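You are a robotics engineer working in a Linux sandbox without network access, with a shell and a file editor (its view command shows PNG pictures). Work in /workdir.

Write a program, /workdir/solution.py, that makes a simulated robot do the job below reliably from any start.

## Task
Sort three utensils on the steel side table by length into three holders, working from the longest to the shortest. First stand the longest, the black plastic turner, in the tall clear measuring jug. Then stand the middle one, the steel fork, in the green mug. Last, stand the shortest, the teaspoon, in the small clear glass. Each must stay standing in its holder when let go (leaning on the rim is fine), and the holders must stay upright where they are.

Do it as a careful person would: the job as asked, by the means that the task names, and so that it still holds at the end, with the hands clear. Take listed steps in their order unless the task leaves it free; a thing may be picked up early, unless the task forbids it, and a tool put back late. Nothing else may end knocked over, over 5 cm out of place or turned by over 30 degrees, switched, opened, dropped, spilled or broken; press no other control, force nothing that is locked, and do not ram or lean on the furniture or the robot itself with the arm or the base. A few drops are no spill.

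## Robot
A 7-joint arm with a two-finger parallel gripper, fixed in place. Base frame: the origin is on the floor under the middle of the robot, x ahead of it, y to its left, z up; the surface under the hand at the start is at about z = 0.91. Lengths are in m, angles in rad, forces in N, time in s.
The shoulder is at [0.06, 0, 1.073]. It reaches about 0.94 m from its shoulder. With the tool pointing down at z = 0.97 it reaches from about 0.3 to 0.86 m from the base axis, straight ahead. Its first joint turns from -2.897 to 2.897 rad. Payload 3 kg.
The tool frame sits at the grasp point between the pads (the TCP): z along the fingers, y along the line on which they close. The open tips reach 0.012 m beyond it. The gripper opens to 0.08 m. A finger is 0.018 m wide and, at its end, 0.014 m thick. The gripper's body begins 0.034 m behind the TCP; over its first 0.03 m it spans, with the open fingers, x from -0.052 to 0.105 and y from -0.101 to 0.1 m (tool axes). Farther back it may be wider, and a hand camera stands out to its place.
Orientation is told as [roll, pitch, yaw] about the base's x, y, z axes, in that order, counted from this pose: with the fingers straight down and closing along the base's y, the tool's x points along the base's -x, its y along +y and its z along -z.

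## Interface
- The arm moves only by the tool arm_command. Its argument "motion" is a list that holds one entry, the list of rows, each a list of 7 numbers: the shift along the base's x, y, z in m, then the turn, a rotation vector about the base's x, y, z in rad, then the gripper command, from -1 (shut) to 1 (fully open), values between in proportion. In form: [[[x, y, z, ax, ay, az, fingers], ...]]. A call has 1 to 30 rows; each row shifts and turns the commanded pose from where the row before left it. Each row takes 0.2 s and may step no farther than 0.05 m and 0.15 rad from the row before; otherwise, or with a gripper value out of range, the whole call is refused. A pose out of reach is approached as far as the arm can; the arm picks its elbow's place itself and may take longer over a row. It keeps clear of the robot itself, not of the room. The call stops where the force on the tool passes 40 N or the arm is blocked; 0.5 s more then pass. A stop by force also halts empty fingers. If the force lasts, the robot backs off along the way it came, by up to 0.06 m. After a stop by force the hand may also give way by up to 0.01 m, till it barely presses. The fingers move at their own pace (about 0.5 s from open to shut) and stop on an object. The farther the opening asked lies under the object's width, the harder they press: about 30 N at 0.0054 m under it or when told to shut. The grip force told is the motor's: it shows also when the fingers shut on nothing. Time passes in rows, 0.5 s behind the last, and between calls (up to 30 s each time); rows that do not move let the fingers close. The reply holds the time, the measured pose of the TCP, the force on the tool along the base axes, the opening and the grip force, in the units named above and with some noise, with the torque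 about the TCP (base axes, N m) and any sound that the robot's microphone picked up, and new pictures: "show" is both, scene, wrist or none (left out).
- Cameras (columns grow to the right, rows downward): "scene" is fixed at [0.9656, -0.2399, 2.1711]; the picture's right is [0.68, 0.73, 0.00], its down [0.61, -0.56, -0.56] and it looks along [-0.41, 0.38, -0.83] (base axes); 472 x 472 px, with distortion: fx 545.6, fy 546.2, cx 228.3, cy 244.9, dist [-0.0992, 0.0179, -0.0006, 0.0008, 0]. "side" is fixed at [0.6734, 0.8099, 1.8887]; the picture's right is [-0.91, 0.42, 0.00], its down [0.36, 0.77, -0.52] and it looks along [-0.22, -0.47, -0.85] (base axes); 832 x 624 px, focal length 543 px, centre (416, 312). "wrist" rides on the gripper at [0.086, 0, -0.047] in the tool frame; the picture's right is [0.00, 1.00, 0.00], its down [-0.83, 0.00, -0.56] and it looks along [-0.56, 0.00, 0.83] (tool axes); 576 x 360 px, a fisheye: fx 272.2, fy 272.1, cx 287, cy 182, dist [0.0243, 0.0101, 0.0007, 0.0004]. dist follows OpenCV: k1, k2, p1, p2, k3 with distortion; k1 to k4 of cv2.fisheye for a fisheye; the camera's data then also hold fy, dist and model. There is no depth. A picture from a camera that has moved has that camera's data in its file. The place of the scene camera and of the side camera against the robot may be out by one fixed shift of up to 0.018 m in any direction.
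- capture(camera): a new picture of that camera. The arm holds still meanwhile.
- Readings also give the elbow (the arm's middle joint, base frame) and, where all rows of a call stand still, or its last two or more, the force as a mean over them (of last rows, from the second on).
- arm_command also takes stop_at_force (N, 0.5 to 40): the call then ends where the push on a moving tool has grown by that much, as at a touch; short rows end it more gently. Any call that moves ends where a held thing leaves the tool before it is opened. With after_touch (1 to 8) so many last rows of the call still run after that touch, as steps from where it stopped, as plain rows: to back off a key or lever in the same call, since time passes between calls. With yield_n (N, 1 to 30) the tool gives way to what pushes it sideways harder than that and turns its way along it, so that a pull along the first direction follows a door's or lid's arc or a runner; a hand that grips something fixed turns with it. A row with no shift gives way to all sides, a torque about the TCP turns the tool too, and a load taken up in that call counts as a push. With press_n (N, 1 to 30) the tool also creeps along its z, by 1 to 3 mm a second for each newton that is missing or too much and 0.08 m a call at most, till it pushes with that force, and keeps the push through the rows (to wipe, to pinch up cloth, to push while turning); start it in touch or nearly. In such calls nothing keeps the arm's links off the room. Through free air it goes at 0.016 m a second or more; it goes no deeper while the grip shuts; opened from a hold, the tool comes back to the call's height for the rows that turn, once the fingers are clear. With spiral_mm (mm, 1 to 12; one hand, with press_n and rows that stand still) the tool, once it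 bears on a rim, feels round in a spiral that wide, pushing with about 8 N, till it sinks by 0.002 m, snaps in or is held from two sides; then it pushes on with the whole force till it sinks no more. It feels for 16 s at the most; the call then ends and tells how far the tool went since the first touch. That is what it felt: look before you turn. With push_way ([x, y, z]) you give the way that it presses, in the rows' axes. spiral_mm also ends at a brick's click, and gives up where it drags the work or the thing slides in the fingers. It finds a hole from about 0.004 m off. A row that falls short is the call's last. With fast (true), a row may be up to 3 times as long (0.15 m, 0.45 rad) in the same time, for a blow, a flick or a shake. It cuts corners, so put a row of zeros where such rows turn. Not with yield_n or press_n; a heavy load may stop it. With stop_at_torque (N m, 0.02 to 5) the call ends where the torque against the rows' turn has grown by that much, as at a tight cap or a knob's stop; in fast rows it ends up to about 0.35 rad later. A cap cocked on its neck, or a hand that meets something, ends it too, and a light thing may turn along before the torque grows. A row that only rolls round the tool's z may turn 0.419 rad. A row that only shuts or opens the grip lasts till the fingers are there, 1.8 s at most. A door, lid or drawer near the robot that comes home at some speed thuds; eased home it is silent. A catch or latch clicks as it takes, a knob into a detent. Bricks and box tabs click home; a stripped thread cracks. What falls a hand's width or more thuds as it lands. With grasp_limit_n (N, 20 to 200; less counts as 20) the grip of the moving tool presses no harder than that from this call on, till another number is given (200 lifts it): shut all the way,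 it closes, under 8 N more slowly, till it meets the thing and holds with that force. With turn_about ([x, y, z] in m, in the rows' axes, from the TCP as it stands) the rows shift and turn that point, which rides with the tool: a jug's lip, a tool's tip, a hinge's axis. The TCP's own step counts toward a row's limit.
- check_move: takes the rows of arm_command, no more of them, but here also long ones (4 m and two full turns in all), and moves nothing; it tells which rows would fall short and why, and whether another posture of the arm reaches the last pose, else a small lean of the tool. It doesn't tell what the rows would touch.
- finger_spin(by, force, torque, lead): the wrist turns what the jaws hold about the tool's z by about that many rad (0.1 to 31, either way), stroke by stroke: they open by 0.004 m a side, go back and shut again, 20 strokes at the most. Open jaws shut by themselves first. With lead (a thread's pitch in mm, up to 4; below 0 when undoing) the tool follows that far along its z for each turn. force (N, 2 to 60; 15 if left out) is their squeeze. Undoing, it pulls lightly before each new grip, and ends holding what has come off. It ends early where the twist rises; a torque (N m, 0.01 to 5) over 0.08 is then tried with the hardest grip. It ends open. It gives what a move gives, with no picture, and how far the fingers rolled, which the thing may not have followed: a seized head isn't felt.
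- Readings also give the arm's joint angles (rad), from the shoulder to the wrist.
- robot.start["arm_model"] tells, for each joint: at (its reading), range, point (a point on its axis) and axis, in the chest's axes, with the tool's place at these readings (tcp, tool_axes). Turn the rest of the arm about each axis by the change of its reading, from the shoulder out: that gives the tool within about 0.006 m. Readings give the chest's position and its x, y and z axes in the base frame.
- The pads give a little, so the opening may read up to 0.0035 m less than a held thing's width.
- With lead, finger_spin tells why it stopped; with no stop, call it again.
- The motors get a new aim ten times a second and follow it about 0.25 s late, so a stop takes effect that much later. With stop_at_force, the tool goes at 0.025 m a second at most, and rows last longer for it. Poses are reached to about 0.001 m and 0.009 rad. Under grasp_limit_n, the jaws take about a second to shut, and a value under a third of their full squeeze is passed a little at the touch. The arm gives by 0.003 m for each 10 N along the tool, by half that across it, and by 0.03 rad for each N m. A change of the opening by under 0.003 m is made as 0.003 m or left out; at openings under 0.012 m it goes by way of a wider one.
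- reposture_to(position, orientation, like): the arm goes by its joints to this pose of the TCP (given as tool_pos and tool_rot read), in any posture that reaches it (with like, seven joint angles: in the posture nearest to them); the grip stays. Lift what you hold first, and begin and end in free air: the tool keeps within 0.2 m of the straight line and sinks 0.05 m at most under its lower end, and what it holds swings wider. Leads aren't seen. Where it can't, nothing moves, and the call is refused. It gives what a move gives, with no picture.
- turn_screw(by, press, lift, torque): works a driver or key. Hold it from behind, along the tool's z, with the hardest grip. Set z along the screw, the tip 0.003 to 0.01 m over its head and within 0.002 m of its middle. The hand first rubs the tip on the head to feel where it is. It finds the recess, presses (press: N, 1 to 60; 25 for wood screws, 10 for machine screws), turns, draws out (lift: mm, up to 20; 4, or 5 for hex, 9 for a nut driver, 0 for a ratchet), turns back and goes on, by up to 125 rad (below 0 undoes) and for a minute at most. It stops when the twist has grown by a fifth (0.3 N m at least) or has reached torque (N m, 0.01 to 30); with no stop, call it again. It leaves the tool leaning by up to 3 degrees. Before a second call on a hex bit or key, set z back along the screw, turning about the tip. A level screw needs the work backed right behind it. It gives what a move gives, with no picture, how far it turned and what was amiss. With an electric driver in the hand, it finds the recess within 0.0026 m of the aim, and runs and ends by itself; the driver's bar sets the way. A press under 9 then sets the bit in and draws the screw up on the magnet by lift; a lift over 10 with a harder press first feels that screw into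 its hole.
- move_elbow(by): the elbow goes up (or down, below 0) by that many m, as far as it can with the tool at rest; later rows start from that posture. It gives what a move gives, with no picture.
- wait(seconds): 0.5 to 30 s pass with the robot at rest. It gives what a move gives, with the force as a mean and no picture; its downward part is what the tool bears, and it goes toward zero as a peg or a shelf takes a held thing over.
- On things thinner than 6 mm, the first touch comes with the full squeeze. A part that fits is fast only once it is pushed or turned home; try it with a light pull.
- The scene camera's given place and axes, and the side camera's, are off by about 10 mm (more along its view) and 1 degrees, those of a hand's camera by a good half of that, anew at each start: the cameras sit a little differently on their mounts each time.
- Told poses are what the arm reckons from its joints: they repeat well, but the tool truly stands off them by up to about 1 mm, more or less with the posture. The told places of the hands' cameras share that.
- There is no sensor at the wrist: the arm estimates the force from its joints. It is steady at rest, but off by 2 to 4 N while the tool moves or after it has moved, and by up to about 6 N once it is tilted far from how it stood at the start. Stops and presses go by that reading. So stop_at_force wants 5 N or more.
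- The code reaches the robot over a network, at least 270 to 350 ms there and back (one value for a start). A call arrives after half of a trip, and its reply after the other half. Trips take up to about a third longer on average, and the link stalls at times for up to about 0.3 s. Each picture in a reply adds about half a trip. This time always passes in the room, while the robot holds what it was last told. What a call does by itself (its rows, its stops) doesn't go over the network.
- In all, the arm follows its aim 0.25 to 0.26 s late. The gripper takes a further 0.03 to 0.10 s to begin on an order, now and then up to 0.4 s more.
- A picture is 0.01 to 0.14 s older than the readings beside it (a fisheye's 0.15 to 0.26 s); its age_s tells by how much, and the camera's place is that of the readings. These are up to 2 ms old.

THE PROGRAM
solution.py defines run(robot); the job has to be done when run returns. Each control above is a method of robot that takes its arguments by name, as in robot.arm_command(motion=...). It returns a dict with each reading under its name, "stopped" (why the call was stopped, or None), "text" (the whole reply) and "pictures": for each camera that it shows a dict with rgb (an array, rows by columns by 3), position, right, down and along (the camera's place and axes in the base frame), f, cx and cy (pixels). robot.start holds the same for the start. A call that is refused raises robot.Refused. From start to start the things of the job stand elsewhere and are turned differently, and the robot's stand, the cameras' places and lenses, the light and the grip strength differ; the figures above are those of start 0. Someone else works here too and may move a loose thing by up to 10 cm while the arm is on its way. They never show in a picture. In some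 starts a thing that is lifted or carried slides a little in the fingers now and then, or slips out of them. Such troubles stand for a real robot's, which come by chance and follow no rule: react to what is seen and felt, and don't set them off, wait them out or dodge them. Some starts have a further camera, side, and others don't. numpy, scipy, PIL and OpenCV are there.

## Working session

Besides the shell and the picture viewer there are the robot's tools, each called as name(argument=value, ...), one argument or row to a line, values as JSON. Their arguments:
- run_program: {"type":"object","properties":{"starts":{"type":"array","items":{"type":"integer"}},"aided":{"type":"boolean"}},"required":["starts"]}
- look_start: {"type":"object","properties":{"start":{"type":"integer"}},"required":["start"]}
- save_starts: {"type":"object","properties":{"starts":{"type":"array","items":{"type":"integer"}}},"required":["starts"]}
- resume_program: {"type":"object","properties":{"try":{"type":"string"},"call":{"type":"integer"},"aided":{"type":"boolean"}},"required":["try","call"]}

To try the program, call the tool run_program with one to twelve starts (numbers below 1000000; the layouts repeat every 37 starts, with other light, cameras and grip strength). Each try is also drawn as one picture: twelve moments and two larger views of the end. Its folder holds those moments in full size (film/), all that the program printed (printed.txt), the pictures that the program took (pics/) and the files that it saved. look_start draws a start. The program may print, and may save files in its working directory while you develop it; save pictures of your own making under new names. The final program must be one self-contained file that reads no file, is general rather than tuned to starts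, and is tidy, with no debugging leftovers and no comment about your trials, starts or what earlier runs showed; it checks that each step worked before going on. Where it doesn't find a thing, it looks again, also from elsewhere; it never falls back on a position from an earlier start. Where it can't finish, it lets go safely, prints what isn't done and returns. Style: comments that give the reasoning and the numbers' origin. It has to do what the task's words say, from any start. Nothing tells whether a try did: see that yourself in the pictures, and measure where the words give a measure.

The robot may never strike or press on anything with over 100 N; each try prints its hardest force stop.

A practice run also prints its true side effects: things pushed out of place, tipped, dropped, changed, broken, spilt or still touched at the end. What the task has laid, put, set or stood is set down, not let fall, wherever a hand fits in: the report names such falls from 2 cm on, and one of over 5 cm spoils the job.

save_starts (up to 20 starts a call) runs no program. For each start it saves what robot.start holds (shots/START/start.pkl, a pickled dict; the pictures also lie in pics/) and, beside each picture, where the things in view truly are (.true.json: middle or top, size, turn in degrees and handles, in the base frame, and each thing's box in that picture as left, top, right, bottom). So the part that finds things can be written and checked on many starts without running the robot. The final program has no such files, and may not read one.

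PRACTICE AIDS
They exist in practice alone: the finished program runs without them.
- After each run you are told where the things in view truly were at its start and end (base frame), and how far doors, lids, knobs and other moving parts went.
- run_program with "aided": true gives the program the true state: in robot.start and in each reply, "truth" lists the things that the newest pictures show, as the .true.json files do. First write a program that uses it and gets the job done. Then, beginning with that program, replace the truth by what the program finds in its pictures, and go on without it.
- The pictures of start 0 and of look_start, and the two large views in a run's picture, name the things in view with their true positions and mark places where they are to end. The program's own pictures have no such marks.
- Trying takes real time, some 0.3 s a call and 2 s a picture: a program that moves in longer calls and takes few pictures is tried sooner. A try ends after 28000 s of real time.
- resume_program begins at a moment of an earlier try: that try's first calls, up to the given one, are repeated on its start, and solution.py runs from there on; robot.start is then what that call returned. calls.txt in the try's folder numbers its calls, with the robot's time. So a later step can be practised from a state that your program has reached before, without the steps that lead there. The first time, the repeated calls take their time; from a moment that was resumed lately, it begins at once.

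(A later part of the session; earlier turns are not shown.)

View /workdir/dev/a.png

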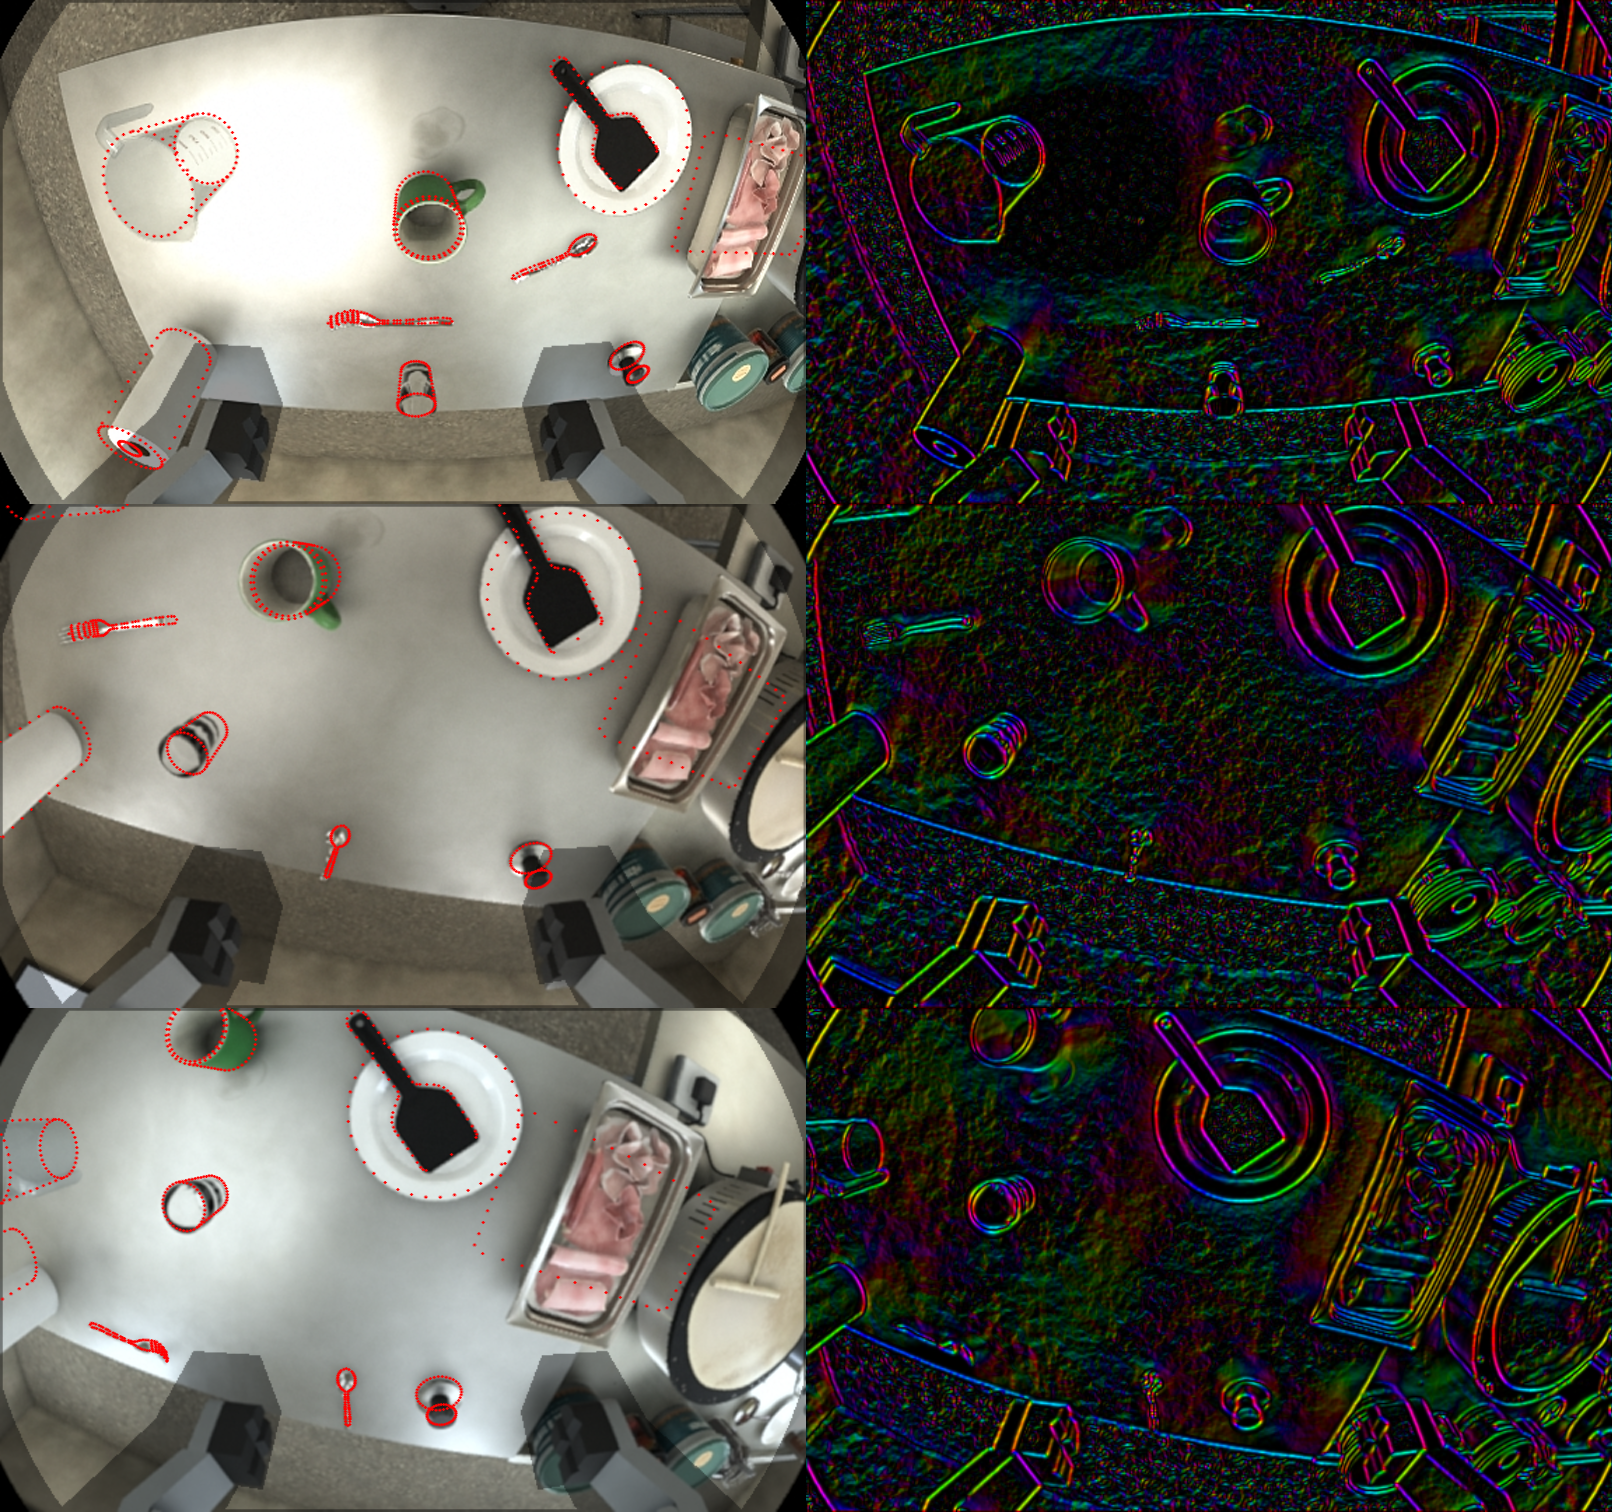

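```bash
cd /workdir/src; wc -l *; cat p0_head.py p1_shapes.py
```

```text
   76 p0_head.py
  146 p1_shapes.py
  187 p2_arm.py
  105 p3_body.py
  145 p4_view.py
  342 p6_job.py
 1001 total
"""Stand the turner in the jug, the fork in the mug and the teaspoon in the glass.

A survey with the hand's camera finds every thing by matching its outline, and the same
outlines correct the cameras' mounts.  Each utensil is taken by its handle with the hand
leaning 35 degrees, so that a quarter turn hangs it head down with the hand still above the
holder's rim.  Head down keeps its weight inside the holder.  Where that grip is out of reach
or hemmed in, the utensil is first laid on a free spot of the table.

Poses are 4 x 4 matrices in the base frame; lengths are in m and angles in rad.
"""
import itertools
from dataclasses import dataclass

import cv2
import numpy as np
from scipy.optimize import least_squares
from scipy.spatial import ConvexHull
from scipy.spatial.transform import Rotation

TABLE = 0.91  # height of the table top, from the robot's description
UP = np.array([0.0, 0.0, 1.0])
DEG = np.pi / 180


class Trouble(Exception):
    """A step did not work; the message tells what was seen or felt."""


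# ---------------------------------------------------------------- poses

def pose(shift=(0, 0, 0), turn=(0, 0, 0)):
    """The pose that turns by a rotation vector and then shifts; stacks of either give a stack."""
    shift, turn = np.broadcast_arrays(np.array(shift, float), np.array(turn, float))
    matrix = np.tile(np.eye(4), (*shift.shape[:-1], 1, 1))
    matrix[..., :3, :3] = Rotation.from_rotvec(turn.reshape(-1, 3).copy()).as_matrix().reshape(*shift.shape, 3)
    matrix[..., :3, 3] = shift
    return matrix


def about(axis, angle):
    """The turn, or the stack of turns, about "x", "y" or "z"."""
    return pose(turn=np.multiply.outer(angle, np.eye(3)["xyz".index(axis)]))


def combinations(*choices):
    """One array for each list of choices, which together run through every combination."""
    return np.array(list(itertools.product(*choices)), float).T


def apply(poses, points):
    """Points (n, 3), given in one pose or in a stack of poses, in the outer frame."""
    return points @ np.swapaxes(poses[..., :3, :3], -1, -2) + poses[..., None, :3, 3]


def turn_between(start, end):
    """The rotation vector, about the base's axes, that leads from one pose to another."""
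    return Rotation.from_matrix(end[..., :3, :3] @ np.swapaxes(start[..., :3, :3], -1, -2)).as_rotvec()


def heading(angle):
    """The level unit vector at that angle from the base's x."""
    return np.stack([np.cos(angle), np.sin(angle), np.zeros_like(angle)], -1)


def bearing(vector):
    return np.arctan2(vector[..., 1], vector[..., 0])


def norm(vectors):
    return np.linalg.norm(vectors, axis=-1)


def unit(vectors):
    return vectors / (norm(vectors)[..., None] + 1e-12)




# ---------------------------------------------------------------- the things' shapes

def table_of(text):
    """Two rows of numbers in m from pairs "a:b" in mm."""
    return np.array([pair.split(":") for pair in text.split()], float).T / 1000


def strokes(points):
    """The pieces (n, 2, 3) of a line through points."""
    return np.stack([points[:-1], points[1:]], 1)


def arc(radius, height, start=-np.pi, end=np.pi, count=36):
    return strokes(radius * heading(np.linspace(start, end, count + 1)) + height * UP)


class Round:
    """A thing that is round about an upright axis; its frame is under that axis, on the table.

    `rings` gives radius:height of its circular edges; with `wall`, the first two are the foot
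    and the rim of a straight wall.  `lugs` gives reach:height of a handle (along x) or a spout
    (reach below 0), and `inside` the radius:height of its hollow, from the floor up.
    """

    def __init__(self, name, rings, wall=None, lugs="", inside=""):
        self.name, self.wall = name, wall
        self.radii, self.heights = table_of(rings)
        self.top = self.heights.max()
        self.lugs = table_of(lugs).T if lugs else []
        self.inside = table_of(inside) if inside else None
        self.corners = np.zeros((1, 3))

    def outline(self, eye):
        """The strokes that show from a point in its frame."""
        rings = [arc(radius, height) for radius, height in zip(self.radii, self.heights)]
        if not self.wall:
            return np.vstack(rings)
        # The line of sight grazes the wall where the wall, drawn up to the eye's height, would.
        slope = (self.radii[1] - self.radii[0]) / (self.heights[1] - self.heights[0])
        half = np.arccos(np.clip((self.radii[0] + slope * eye[2]) / norm(eye[:2]), -1, 1))
        ends = bearing(eye) - half, bearing(eye) + half
        if self.wall == "opaque":
            rings[0] = arc(self.radii[0], self.heights[0], *ends, count=16)
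        sides = [strokes(np.linspace(*(self.radii[:2, None] * heading(end) + self.heights[:2, None] * UP), 11))
                 for end in ends if half > 0]
        return np.vstack(rings + sides)

    def blocks(self, place):
        """Upright cylinders (x, y, radius, top) that cover it."""
        blocks = [(*place[:2, 3], radius + 0.002, TABLE + height + 0.002)
                  for radius, height in zip(self.radii, self.heights)]
        for reach, height in self.lugs:
            # Lugs are at most 24 mm wide.
            for out in np.arange(abs(reach) - 0.012, self.radii.max() - 0.012, -0.015):
                blocks.append((*(place[:2, 3] + np.sign(reach) * out * place[:2, 0]), 0.013, TABLE + height))
        return blocks


class Tray:
    """An open box with its length along x."""

    def __init__(self, name, length, width, top):
        self.name, self.half, self.top = name, np.array([length, width]) / 2, top
        self.corners = np.array([(*(self.half * signs), top) for signs in ((1, 1), (-1, 1), (-1, -1), (1, -1))])

    def outline(self, eye):
        return np.vstack([strokes(np.linspace(self.corners[k - 1], self.corners[k], 13)) for k in range(4)])

    def blocks(self, place):
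        length, width = self.half
        middles = [(x, 0, 0) for x in np.linspace(width - length, length - width, 5)]
        corners = [(a * (length - 0.025), b * (width - 0.025), 0) for a in (-1, 1) for b in (-1, 1)]
        return [(x, y, radius, TABLE + self.top) for points, radius in ((middles, width + 0.004), (corners, 0.033))
                for x, y, _ in apply(place, np.array(points))]


class Utensil:
    """A bent strip; x runs from its middle to its head, and z is up as it lies face up.

    `heights` and `halves` give x:height and x:half width along it.  `holds` are the places (x)
    where the handle is gripped, the best first, and `lean` is how far it is set leaning.
    """

    def __init__(self, name, heights, halves, thickness, holds, leans, slits=(), keel=()):
        self.name, self.thickness, self.holds, self.leans = name, thickness, holds, leans
        self.heights, self.halves = table_of(heights), table_of(halves)
        along = np.linspace(*self.halves[0, [0, -1]], 41)
        self.spine, self.half = self.point(along), np.interp(along, *self.halves)
        across = self.half[:, None] * [0, 1, 0]
        self.edges = np.vstack([self.spine + across, self.spine - across])
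        self.tip = self.spine[-1]
        self.underside = np.vstack([self.spine, *keel])
        self.corners = self.spine[[0, -1]]
        along = np.union1d(self.halves[0], along[::2])
        side = self.point(along) + np.interp(along, *self.halves)[:, None] * [0, 1, 0]
        lines = [np.vstack([side, (side * [1, -1, 1])[::-1], side[:1]])]
        lines += [self.point(np.linspace(start, self.tip[0], 7)) + [0, sign * y, 0] for start, y in slits for sign in (-1, 1)]
        self.strokes = np.vstack([strokes(line) for line in lines])

    def outline(self, eye):
        return self.strokes

    def point(self, along):
        return np.stack([along, np.zeros_like(along), np.interp(along, *self.heights)], -1)

    def balls(self, place):
        """Balls of 8 mm radius over its two edges."""
        return np.array([(*point, 0.008) for point in apply(place, self.edges[::3])])

    def blocks(self, place):
        return [(x, y, half + 0.003, z + 0.004)
                for (x, y, z), half in zip(apply(place, self.spine[::2]), self.half[::2])]

    def at_rest(self, face_down):
        """How it lies on a level top: pitched so that its centre of mass is lowest."""
        turns = about("y", np.arange(-12, 12, 0.1) * DEG) @ about("x", np.pi * face_down)
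        lowest = apply(turns, self.underside)[..., 2].min(1)
        best = np.argmin(np.average(apply(turns, self.spine)[..., 2], 1, self.half) - lowest)
        return pose((0, 0, TABLE + self.thickness / 2 - lowest[best])) @ turns[best]


# All measures are taken from close pictures of the things.
JUG = Round("measuring jug", "49.4:3 58.8:145", wall="clear", lugs="101:140 -72:147", inside="47:4 56.5:145")
MUG = Round("green mug", "37.5:4 38.7:94 35.5:94", wall="opaque", lugs="77:88", inside="34:7 35:95")
GLASS = Round("small glass", "25.3:2 31:80", wall="opaque", inside="23:10 29:80")
DISH = Round("dish", "105:18.5")
PAD = Round("greasing pad", "37.5:8 22.5:58")
ROLL = Round("paper roll", "58:0 58:230 20:230", wall="opaque")
TRAY = Tray("ham tray", 0.325, 0.176, 0.065)
# The holds leave the fingers 20 mm or more over the rim when the head stands on the floor, and
# the openings leave 10 mm on each side of the handle.  Each lean is under half of what the
# holder allows, and enough to make the utensil settle away from the hand.
TURNER = Utensil("turner", "-105:21.7 0:4.3 20:1 105:1",
                 "-105:5 -101:10.5 -95:12.3 6:10.5 10:16 20:30 28:38 40:41.5 99:41.5 103:40 105:36",
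                 0.002, holds=(-0.085, -0.06, -0.035, -0.01), leans=(5, 10))
FORK = Utensil("fork", "-97.5:3.5 -85:1.7 -70:2.5 -60:3.8 -40:6.8 -20:8.8 0:10.5 15:11.5 20:11.3 30:9 40:6 "
               "50:2.8 60:1.2 70:2.2 80:7 90:14.5 97.5:21",
               "-97.5:4 -90:5.3 -70:5.1 -50:4.6 -30:3.6 -10:2.9 10:2.4 16:2.7 22:5 30:9 36:11 45:12 60:12 97.5:11",
               0.0025, holds=(-0.028, -0.01, 0.008, -0.05, -0.08, 0.048), leans=(14, 22),
               slits=[(0.0485, y) for y in (0.0018, 0.005, 0.0086)])
SPOON = Utensil("teaspoon", "-70:2 -58:1.2 -50:1.8 -40:3.2 -30:5 -20:7.2 -10:9.2 0:11.2 10:13 17:13.5 24:12.5 70:11",
                "-70:3.5 -50:4 -20:3.2 10:2.3 24:2.5 27:7.2 33:11.5 40:13.8 47:14.5 54:13.8 61:11.5 67:7.2 70:1",
                0.002, holds=(-0.028, -0.01, 0.01, -0.045, 0.047), leans=(12, 20), keel=[(0.045, 0, 0.001)])
PAIRS = {TURNER: JUG, FORK: MUG, SPOON: GLASS}
```

```bash
cd /workdir/src; cat p2_arm.py p3_body.py
```

```text
# ---------------------------------------------------------------- the arm's model

def row_of_balls(start, end, count, radius):
    return [(*point, radius) for point in np.linspace(start, end, count)]


# Balls (x, y, z, radius in the tool frame) that cover the hand: the spans of the robot's
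# description, shared out among its parts as the hand shows in profile.
HAND_BALLS = np.array(
    row_of_balls((0, -0.082, -0.057), (0, 0.082, -0.057), 9, 0.024)        # palm
    + row_of_balls((0, -0.076, -0.086), (0, 0.076, -0.086), 5, 0.034)      # back of the hand
    + row_of_balls((-0.039, -0.012, -0.056), (-0.039, 0.012, -0.056), 2, 0.018)  # box on its side
    + row_of_balls((0.093, -0.006, -0.062), (0.093, 0.006, -0.062), 2, 0.022)    # camera
    + row_of_balls((0.07, 0, -0.08), (0.045, 0, -0.092), 2, 0.012)         # camera's stalk
    + [(0, 0, -0.135, 0.072), (0, 0, -0.2, 0.058), (0, 0, -0.25, 0.055)])  # last link


MAST = (-0.17, 0.16, 0.04, 3.0)  # the pole on the robot's own stand: x, y, radius, top


def finger_balls(opening):
    """Balls over both fingers, which are 18 mm wide and 14 mm thick at the tip."""
    return np.array([(0, side * (opening / 2 + out), z, radius) for side in (-1, 1)
                     for out, z, radius in ((0.007, 0.003, 0.011), (0.014, -0.019, 0.015))])


class Arm:
    """Kinematics from robot.start["arm_model"], for many postures at once."""

    def __init__(self, start):
        model, chest = start["arm_model"], np.array(start["chest position"])
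        self.home = np.array(model["at"])
        self.low, self.high = np.array(model["range"]).T
        self.points = np.array(model["point"]) + chest
        self.axes = unit(np.array(model["axis"]))
        self.shoulder = self.points[0]
        self.tool = pose(model["tcp"] + chest,
                         Rotation.from_matrix(np.array(model["tool_axes"]).T).as_rotvec())

    def forward(self, joints):
        """The tool's poses, and a point and the axis of each joint."""
        link = np.tile(np.eye(4), (len(joints), 1, 1))
        points, axes = [], []
        for point, axis, angle in zip(self.points, self.axes, (joints - self.home).T):
            points.append(link[:, :3, :3] @ point + link[:, :3, 3])
            axes.append(link[:, :3, :3] @ axis)
            cross, angle = np.cross(np.eye(3), axis), angle[:, None, None]
            link[:, :3, :3] = link[:, :3, :3] @ (np.eye(3) + np.sin(angle) * cross
                                                 + (1 - np.cos(angle)) * (cross @ cross))
            link[:, :3, 3] = points[-1] - link[:, :3, :3] @ point
        return link @ self.tool, np.stack(points, 1), np.stack(axes, 1)

    def solve(self, goals, joints, settle=0):
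        """Damped least squares from these postures; gives the postures and their misses.

        For `settle` further rounds the spare freedom eases the joints off their ends and keeps
        the elbow up.  Without it the steps are the shortest, as are the robot's own in a row.
        """
        for step in range(settle + 15):
            tools, points, axes = self.forward(joints)
            # A turn of 1 rad counts as 0.3 m.
            miss = np.hstack([goals[..., :3, 3] - tools[:, :3, 3], 0.3 * turn_between(tools, goals)])
            columns = np.concatenate([np.cross(axes, tools[:, None, :3, 3] - points), 0.3 * axes], 2)
            rows = columns.transpose(0, 2, 1)
            ease = np.zeros_like(joints)
            if step < settle:
                ease = np.clip(joints, self.low + 0.4, self.high - 0.4) - joints
                ease[:, 2] -= 0.1 * joints[:, 2]
            change = ease + (columns @ np.linalg.solve(rows @ columns + 2e-4 * np.eye(6),
                                                       miss[..., None] - rows @ ease[..., None]))[..., 0]
            change /= np.maximum(1, np.abs(change).max(1, keepdims=True) / 0.35)
            joints = np.clip(joints + change, self.low + 0.04, self.high - 0.04)
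        return joints, norm(miss)

    def bend(self, joints, points):
        """The nearest postures that have the TCP at these points, however the tool turns."""
        for _ in range(8):
            tools, pivots, axes = self.forward(joints)
            columns = np.cross(axes, tools[:, None, :3, 3] - pivots)
            change = (columns @ np.linalg.solve(columns.transpose(0, 2, 1) @ columns + 1e-3 * np.eye(3),
                                                (points - tools[:, :3, 3])[..., None]))[..., 0]
            joints = np.clip(joints + np.clip(change, -0.3, 0.3), self.low + 0.04, self.high - 0.04)
            joints[:, 3] = np.maximum(joints[:, 3], 0.56)
        return joints

    def seeds(self, goals):
        """Eight postures for each goal to search from, spread over the wrist's two rolls."""
        wrists = [(-1.4, -2.6), (-1.4, -0.5), (-1.4, 1.2), (0, -3), (0, -1.5), (0, 0), (1.4, -2), (1.4, 0.5)]
        joints = np.tile([[0, 0.3, 0, 1.7, five, 1.2, seven] for five, seven in wrists], (len(goals), 1, 1))
        joints[:, :, 0] = bearing(goals[:, :3, 3] - self.shoulder)[:, None]
        return joints

    def overreach(self, tools):
        """A guess at the elbow's strain from the wrist's distance alone; infinite out of reach."""
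        # The wrist lies 0.2075 m behind the TCP and 0.088 m off the tool's axis, to any side;
        # the straight arm holds it 0.719 m from the shoulder.
        shoulder = apply(np.linalg.inv(tools), self.shoulder[None])[..., 0, :]
        distance = np.hypot(norm(shoulder[..., :2]) - 0.088, shoulder[..., 2] + 0.2075)
        return np.where(distance > 0.719, np.inf, np.clip((distance - 0.70) / 0.01, 0, None))

    def strain(self, joints):
        """0 for an easy posture; it grows near the joints' ends and with a stretched elbow."""
        to_end = np.minimum(joints - self.low, self.high - joints)
        # The elbow is straight at 0.47 rad, where the arm cannot follow a row outward.
        return (6 * np.clip(0.3 - to_end, 0, None).sum(1) + 6 * np.clip(0.85 - joints[:, 3], 0, None)
                + 0.3 * np.abs(joints[:, 2]))

    def clearance(self, joints, obstacles, opening, load):
        """The least gap from hand, arm and load (balls in the tool frame) to anything else."""
        tools, points, axes = self.forward(joints)
        elbow, wrist = points[:, 3], points[:, 5]
        # Wrist and forearm are about 0.11 m thick, and bulge along the sixth axis.
        links = np.stack([wrist, wrist + 0.055 * axes[:, 5], wrist - 0.055 * axes[:, 5]]
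                         + [wrist + share * (elbow - wrist) for share in (0.25, 0.5, 0.75, 1)], 1)
        obstacles = [*obstacles, MAST]
        gap = np.minimum(hand_clearance(tools, obstacles, opening, load),
                         np.minimum(gaps(links, obstacles), links[..., 2] - TABLE).min(1) - 0.058)
        # The robot's own column and upper arm, as rods of 0.085 m radius.
        balls = np.vstack([HAND_BALLS, load])
        centres = apply(tools, balls[:, :3]) - self.shoulder
        for rod in (-0.35 * UP[None], elbow - self.shoulder):
            along = np.clip((centres @ rod[:, :, None]) / (rod ** 2).sum(1)[:, None, None], 0, 1)
            gap = np.minimum(gap, (norm(centres - along * rod[:, None]) - balls[:, 3]).min(1) - 0.085)
        return gap


def gaps(points, obstacles):
    """Distance from points to the nearest obstacle, an upright cylinder (x, y, radius, top)."""
    gap = np.full(points.shape[:-1], 1.0)
    for x, y, radius, top in obstacles:
        aside, above = np.sqrt((points[..., 0] - x) ** 2 + (points[..., 1] - y) ** 2) - radius, points[..., 2] - top
        gap = np.minimum(gap, np.where((aside > 0) & (above > 0), np.sqrt(aside ** 2 + above ** 2),
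                                       np.maximum(aside, above)))
    return gap


def hand_clearance(tools, obstacles, opening, load):
    """The least gap round the hand.  Only the fingers and the load are meant to meet the table."""
    balls = np.vstack([HAND_BALLS, finger_balls(opening), load])
    centres = apply(tools, balls[:, :3])
    # The table's height is known exactly, so a gap to it counts as 8 mm more than others.
    over_table = centres[..., :len(HAND_BALLS), 2] - HAND_BALLS[:, 3] - TABLE + 0.008
    return np.minimum((gaps(centres, obstacles) - balls[:, 3]).min(-1), over_table.min(-1))


NO_LOAD = np.zeros((0, 4))


@dataclass
class Plan:
    """One of several candidate moves: its tool poses, the postures there, and its cost."""
    index: int
    tools: np.ndarray
    joints: np.ndarray
    cost: float


def plan_moves(arm, joints_now, moves, costs, obstacles, opening, load=NO_LOAD, most=60):
    """Plans for the candidate moves that the arm can make, the cheapest first.

    A move is a list of tool poses along a line; the first is the most hemmed in and the last
    is the one in free air, where the arm arrives.
    """
    def crowding(gap):
        # 4 mm is about what the places are good to; a gap under 30 mm is taken only at need.
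        return np.where(gap < 0.004, np.inf, 3 * np.clip(1 - gap / 0.03, 0, None) ** 2)

    # The costly search for postures is spent on the moves that look best without it.
    rough = costs + arm.overreach(moves).max(1)
    tried = np.flatnonzero(np.isfinite(rough))
    rough[tried] += crowding(hand_clearance(moves[tried], obstacles, opening, load).min(1))
    tried = np.argsort(rough)[:min(most, np.isfinite(rough).sum())]
    if not len(tried):
        return []
    joints = arm.seeds(moves[tried, 0])
    tried, joints = np.repeat(tried, joints.shape[1]), joints.reshape(-1, 7)
    postures, strain, gap = [], 0, 1
    for key in range(moves.shape[1]):
        joints, miss = arm.solve(moves[tried, key], joints, settle=0 if key else 25)
        postures.append(joints)
        strain = np.maximum(strain, np.where((miss < 5e-4) & (joints[:, 3] > 0.56), arm.strain(joints), np.inf))
        gap = np.minimum(gap, arm.clearance(joints, obstacles, opening, load))
    total = costs[tried] + strain + crowding(gap) + 0.1 * np.abs(joints - joints_now).sum(1)
    postures, plans = np.stack(postures, 1), {}
    for k in np.argsort(total)[:np.isfinite(total).sum()]:
        plans.setdefault(tried[k], Plan(tried[k], moves[tried[k]], postures[k], total[k]))
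    return list(plans.values())


# ---------------------------------------------------------------- moving

HAND_DOWN = about("y", np.pi)  # the tool at roll, pitch and yaw 0


class Body:
    """Moves the robot and keeps its newest readings."""

    def __init__(self, robot):
        self.robot, self.arm = robot, Arm(robot.start)
        self.opening = robot.start["grip_width"]  # as last asked
        self.load = NO_LOAD
        self.note(robot.start)

    def note(self, reply):
        self.joints, self.width = np.array(reply["joint angles"]), reply["grip_width"]
        self.tool = pose(reply["tool_pos"], Rotation.from_euler("xyz", reply["tool_rot"]).as_rotvec()) @ HAND_DOWN
        self.stopped = reply["stopped"]

    def gripping(self):
        # The thinnest handle is 4.6 mm wide, and the pads may hide 3.5 mm of that.
        return self.opening == 0 and self.width > 0.001

    def rows(self, rows, **options):
        fingers = self.opening / 0.04 - 1
        self.note(self.robot.arm_command(motion=[[[*map(float, row), fingers] for row in rows]], **options))

    def grip(self, opening):
        self.opening = opening
        self.rows(np.zeros((2, 6)))

    def slide(self, goal, step=0.02, **options):
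        """Goes straight to a pose, or till something stops the tool."""
        shift, turn = goal[:3, 3] - self.tool[:3, 3], turn_between(self.tool, goal)
        count = int(np.clip(max(norm(shift) / step, norm(turn) / 0.1) + 1, 1, 30))
        self.rows([np.hstack([shift, turn]) / count] * count, **options)

    def feel(self, goal):
        """Goes slowly to a pose and stops at a touch: 7 N is just over the reading's own error."""
        self.slide(goal, step=0.005, stop_at_force=7)

    def check(self, goal):
        if len(self.load) and not self.gripping():
            raise Trouble("the utensil slipped out of the fingers")
        if self.stopped or norm(goal[:3, 3] - self.tool[:3, 3]) > 0.005:
            raise Trouble(f"the arm fell short: {self.stopped}")

    def go(self, goal):
        self.slide(goal)
        self.check(goal)

    def route(self, joints, obstacles, risk):
        """Postures that lead to this one, as low and as straight as the room allows.

        The joints give the hand's turn on the way, and the TCP is held to a line that may rise
        and bow.  A load is led where `risk` tells that it would land best if it slipped.
        """
        ends = np.array([self.joints, joints])
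        start, end = self.arm.forward(ends)[0][:, :3, 3]
        rise, bow = combinations((0, 0.03, 0.06, 0.1, 0.15, 0.2, 0.27), (0, -0.06, 0.06, -0.14, 0.14))[..., None, None]
        share = np.linspace(0, 1, 33)[:, None]
        across = np.clip((share - rise / 2) / (1 - rise), 0, 1)  # a high way starts and ends straight up
        hump = np.minimum(1, 4 * np.minimum(share, 1 - share))
        points = (start + across * (end - start) + rise * hump * UP
                  + bow * np.sin(np.pi * across) * heading(bearing(end - start) + np.pi / 2))
        radial = (points - self.arm.shoulder) * [1, 1, 0]
        points += hump * unit(radial) * np.clip(0.33 - norm(radial), 0, None)[..., None]  # round the column
        routes = self.arm.bend((ends[0] + across * (ends[1] - ends[0])).reshape(-1, 7), points.reshape(-1, 3))
        gap = self.arm.clearance(routes, obstacles, self.opening, self.load).reshape(len(points), -1)
        tools = self.arm.forward(routes)[0].reshape(len(points), -1, 4, 4)
        # Ask for 30 mm of room, but near either end for little more than it has itself.
        need = (gap[0, [0, -1]] - 0.003 + 0.12 * norm(tools[..., None, :3, 3] - [start, end])).min(-1)
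        lack = np.clip(np.minimum(need, 0.03) - gap, 0, None).max(1)
        lengths = norm(np.diff(tools[..., :3, 3], axis=1))
        if len(self.load):
            lengths *= 1 + 2 * risk(apply(tools[:, 1:], self.load[:, :3].mean(0)[None])[..., 0, :])
        cost = 60 * lack + lengths.sum(1)
        best = cost.argmin()
        debug('route', rise.ravel()[best], bow.ravel()[best], round(lack[best], 3), round(gap[best].min(), 3))
        if lack[best] > 0.015:
            raise Trouble("there is no clear way for the arm")
        return routes.reshape(len(points), -1, 7)[best]

    def travel(self, goal, joints, obstacles, risk):
        """Follows a route in hops so short that the joints' straight way stays within 8 mm of it."""
        route, at = self.route(joints, obstacles, risk), 0
        tools = self.arm.forward(route)[0]
        tools[-1] = goal
        while at < len(route) - 1:
            to = at + 1
            while to < len(route) - 1 and np.abs(route[to + 1] - route[at]).max() < 0.7:
                cut = self.arm.forward(np.linspace(route[at], route[to + 1], to + 2 - at))[0]
                if norm(cut[:, :3, 3] - tools[at:to + 2, :3, 3]).max() > 0.008:
                    break
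                to += 1
            angles = Rotation.from_matrix((tools[to] @ HAND_DOWN)[:3, :3]).as_euler("xyz")
            try:
                self.note(self.robot.reposture_to(position=tools[to, :3, 3].tolist(),
                                                  orientation=angles.tolist(), like=route[to].tolist()))
            except self.robot.Refused as refusal:
                raise Trouble(f"the arm refused a move: {refusal}") from None
            self.check(tools[to])
            at = to
```

```bash
cd /workdir/src; cat p4_view.py
```

```text
# ---------------------------------------------------------------- pictures

def edge_field(rgb):
    """Each pixel's edge as a complex number: about 1 long on a clear edge, at twice its normal's angle.

    Doubling the angle makes bright-on-dark and dark-on-bright the same, as steel and glass need,
    and lets the edges of a speckled floor cancel.
    """
    logs = np.log(rgb.astype(np.float32) + 20)
    grey = logs.mean(2)
    # Colour is grainier than brightness, so it is smoothed more and counts for less.
    layers = (cv2.GaussianBlur(grey, (0, 0), 0.7), 0.7 * cv2.GaussianBlur(logs[..., 1] - grey, (0, 0), 1.2))
    slopes = [(cv2.Sobel(layer, -1, 1, 0) + 1j * cv2.Sobel(layer, -1, 0, 1)) / 8 for layer in layers]
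    power = sum(np.abs(slope) ** 2 for slope in slopes)
    # An edge must stand out from the grain and the shading around it; among edges, all count alike.
    usual = cv2.medianBlur(np.uint8(np.clip(np.sqrt(power) * 4000, 0, 255)), 21) / np.float32(4000)
    return sum(slope ** 2 for slope in slopes) / (cv2.dilate(power, np.ones((3, 3))) + (2 * usual + 0.003) ** 2)


def sample(image, pixels):
    """The values of a real or complex image at pixels x + iy, and 0 outside it."""
    if np.iscomplexobj(image):
        return sample(image.real, pixels) + 1j * sample(image.imag, pixels)
    flat = pixels.reshape(-1, pixels.shape[-1])
    return cv2.remap(np.float32(image), np.float32(flat.real), np.float32(flat.imag),
                     cv2.INTER_LINEAR).reshape(pixels.shape)


class View:
    """A picture from the hand's camera; pixels are complex numbers x + iy."""

    def __init__(self, picture, tool, width, correction):
        self.told = np.eye(4)
        self.told[:3] = np.column_stack([picture[key] for key in ("right", "down", "along", "position")])
        self.tool, self.width = tool, width
        self.focus, self.centre = (picture["f"], picture["fy"]), complex(picture["cx"], picture["cy"])
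        self.lens = picture["dist"]
        self.rgb = picture['rgb']
        self.field = edge_field(picture["rgb"])
        self.correct(correction)

    def correct(self, correction, margin=0.003):
        """Takes the camera's true place on its mount, and blanks the fingers and the lens's dark rim."""
        self.camera = self.told @ correction
        self.free = np.zeros(self.field.shape, np.float32)
        cv2.circle(self.free, (round(self.centre.real), round(self.centre.imag)), round(1.1 * self.focus[0]), 1, -1)
        self.free[[0, 1, -2, -1]] = self.free[:, [0, 1, -2, -1]] = 0
        for side in (-1, 1):
            # The pad, and the finger behind it: (y from, y to, z) of their ends, with y from the pad's face.
            for part in (((0, 0.014, 0.012), (0, 0.016, -0.008)), ((0.007, 0.016, -0.006), (0.016, 0.034, -0.04))):
                corners = [(x, side * (self.width / 2 + y), z + np.sign(z) * margin) for inner, outer, z in part
                           for y in (inner - margin, outer + margin) for x in (-0.01 - margin, 0.01 + margin)]
                self.blank(apply(self.tool, np.array(corners)))
        self.blurred = {}

    def blank(self, points):
        pixels = self.project(points)
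        cv2.fillConvexPoly(self.free, cv2.convexHull(np.int32(np.column_stack([pixels.real, pixels.imag]))), 0)
        self.blurred = {}

    def project(self, points, camera=None):
        camera = self.camera if camera is None else camera
        x, y, z = np.moveaxis((points - camera[:3, 3]) @ camera[:3, :3], -1, 0)
        aside = np.sqrt(x * x + y * y) + 1e-9
        angle = np.arctan2(aside, z)
        square = np.minimum(angle * angle, 2)  # the lens's polynomial holds only within the picture
        scale = angle * np.polyval([*self.lens[::-1], 1], square) / aside
        return self.centre + scale * (self.focus[0] * x + 1j * self.focus[1] * y)

    def edges(self, blur):
        """The edge field, spread by about that many pixels."""
        blur = 2.0 ** np.round(np.log2(np.clip(blur, 0.5, 16)))
        if blur not in self.blurred:
            field = self.field * self.free
            self.blurred[blur] = cv2.GaussianBlur(field.real, (0, 0), blur) + 1j * cv2.GaussianBlur(field.imag, (0, 0), blur)
        # A thin edge fades as it is spread; this restores its height.
        return self.blurred[blur], np.hypot(1, blur / 0.8)

    def pixels_per_metre(self, point):
        return self.focus[0] / norm(point - self.camera[:3, 3])

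    def trace(self, shape, places):
        """An outline's strokes in the picture: their middles, unit normals and lengths in view."""
        eye = apply(np.linalg.inv(places[0]), self.camera[None, :3, 3])[0]
        ends = self.project(apply(places, shape.outline(eye).reshape(-1, 3)))
        middles, spans = (ends[:, ::2] + ends[:, 1::2]) / 2, ends[:, 1::2] - ends[:, ::2]
        lengths = np.abs(spans) + 1e-9
        return middles, 1j * spans / lengths, lengths * sample(self.free, middles)

    def overlap(self, shape, places, slack):
        """For each place, the length of outline that lies on edges, give or take `slack` metres."""
        middles, normals, lengths = self.trace(shape, places)
        field, gain = self.edges(slack * self.pixels_per_metre(places[0, :3, 3]))
        return gain * (lengths * (sample(field, middles) / normals ** 2).real).sum(1), lengths.sum(1)

    def snap(self, shape, place, slack=0.0008):
        """The nearest edge to each stroke: its pixel, normal, strength and the stroke's length in view."""
        middles, normals, lengths = (values[0] for values in self.trace(shape, place[None]))
        reach = max(1.0, slack * self.pixels_per_metre(place[:3, 3]))
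        pixels = middles[:, None] + normals[:, None] * np.linspace(-reach, reach, 9)
        strengths = (sample(self.field, pixels) / normals[:, None] ** 2).real
        return pixels[np.arange(len(pixels)), strengths.argmax(1)], normals, strengths.max(1), lengths

    def from_above(self, grid, height):
        """The edge field laid onto a level grid at that height over the table, and where it is in view."""
        pixels = self.project(grid + height * UP)
        down, across = np.gradient(pixels)
        field = sample(self.edges(0.7)[0], pixels)
        normals = np.sqrt(field)
        normals = (normals * across.conj()).real + 1j * (normals * down.conj()).real
        # Beyond 0.85 m a pixel covers too much of the table to tell things apart.
        seen = sample(self.free, pixels) * (norm(grid - self.camera[:3, 3]) < 0.85)
        return seen * np.abs(field) * (normals / (np.abs(normals) + 1e-9)) ** 2, seen


def agreement(shape, place, views):
    """The share of the outline in view that lies on an edge, and that outline's length in pixels."""
    strengths, lengths = np.hstack([view.snap(shape, place)[2:] for view in views])
    return (strengths * lengths).sum() / (lengths.sum() + 20), lengths.sum()


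def fit(shape, guess, spread, views, frame=None, rounds=9):
    """The pose near a guess whose outline lies best on the edges of these views.

    `spread` is the guess's doubt in shift and turn along the axes of `frame`.  Each round draws
    poses, keeps the best tenth and draws the next ones like those, on ever sharper edges.
    """
    frame = pose(guess[:3, 3]) if frame is None else frame
    local, spread = np.linalg.inv(frame) @ guess, np.array(spread)
    draws = np.random.default_rng(0).standard_normal((rounds, 50 * np.count_nonzero(spread), 6)) * (spread > 0)
    draws[:, 0] = 0
    mean, scatter = np.zeros(6), np.eye(6)
    for draw in draws:
        steps = mean + draw @ scatter.T
        places = frame @ pose((steps * spread)[:, :3], (steps * spread)[:, 3:]) @ local
        slack = max(0.0004, 0.3 * norm(apply(places, shape.corners).std(0)).mean())
        on_edges, in_view = np.sum([view.overlap(shape, places, slack) for view in views], 0)
        scores = on_edges / (in_view.mean() + 20) - 0.004 * (steps ** 2).sum(1)
        best = steps[np.argsort(-scores)[:len(steps) // 10]]
        # Some of the old scatter is kept, so that the search does not freeze too early.
        scatter = np.linalg.cholesky(0.85 * np.cov(best.T) + 0.15 * scatter @ scatter.T + 1e-12 * np.eye(6))
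        mean = best.mean(0)
    return frame @ pose((mean * spread)[:3], (mean * spread)[3:]) @ local
```

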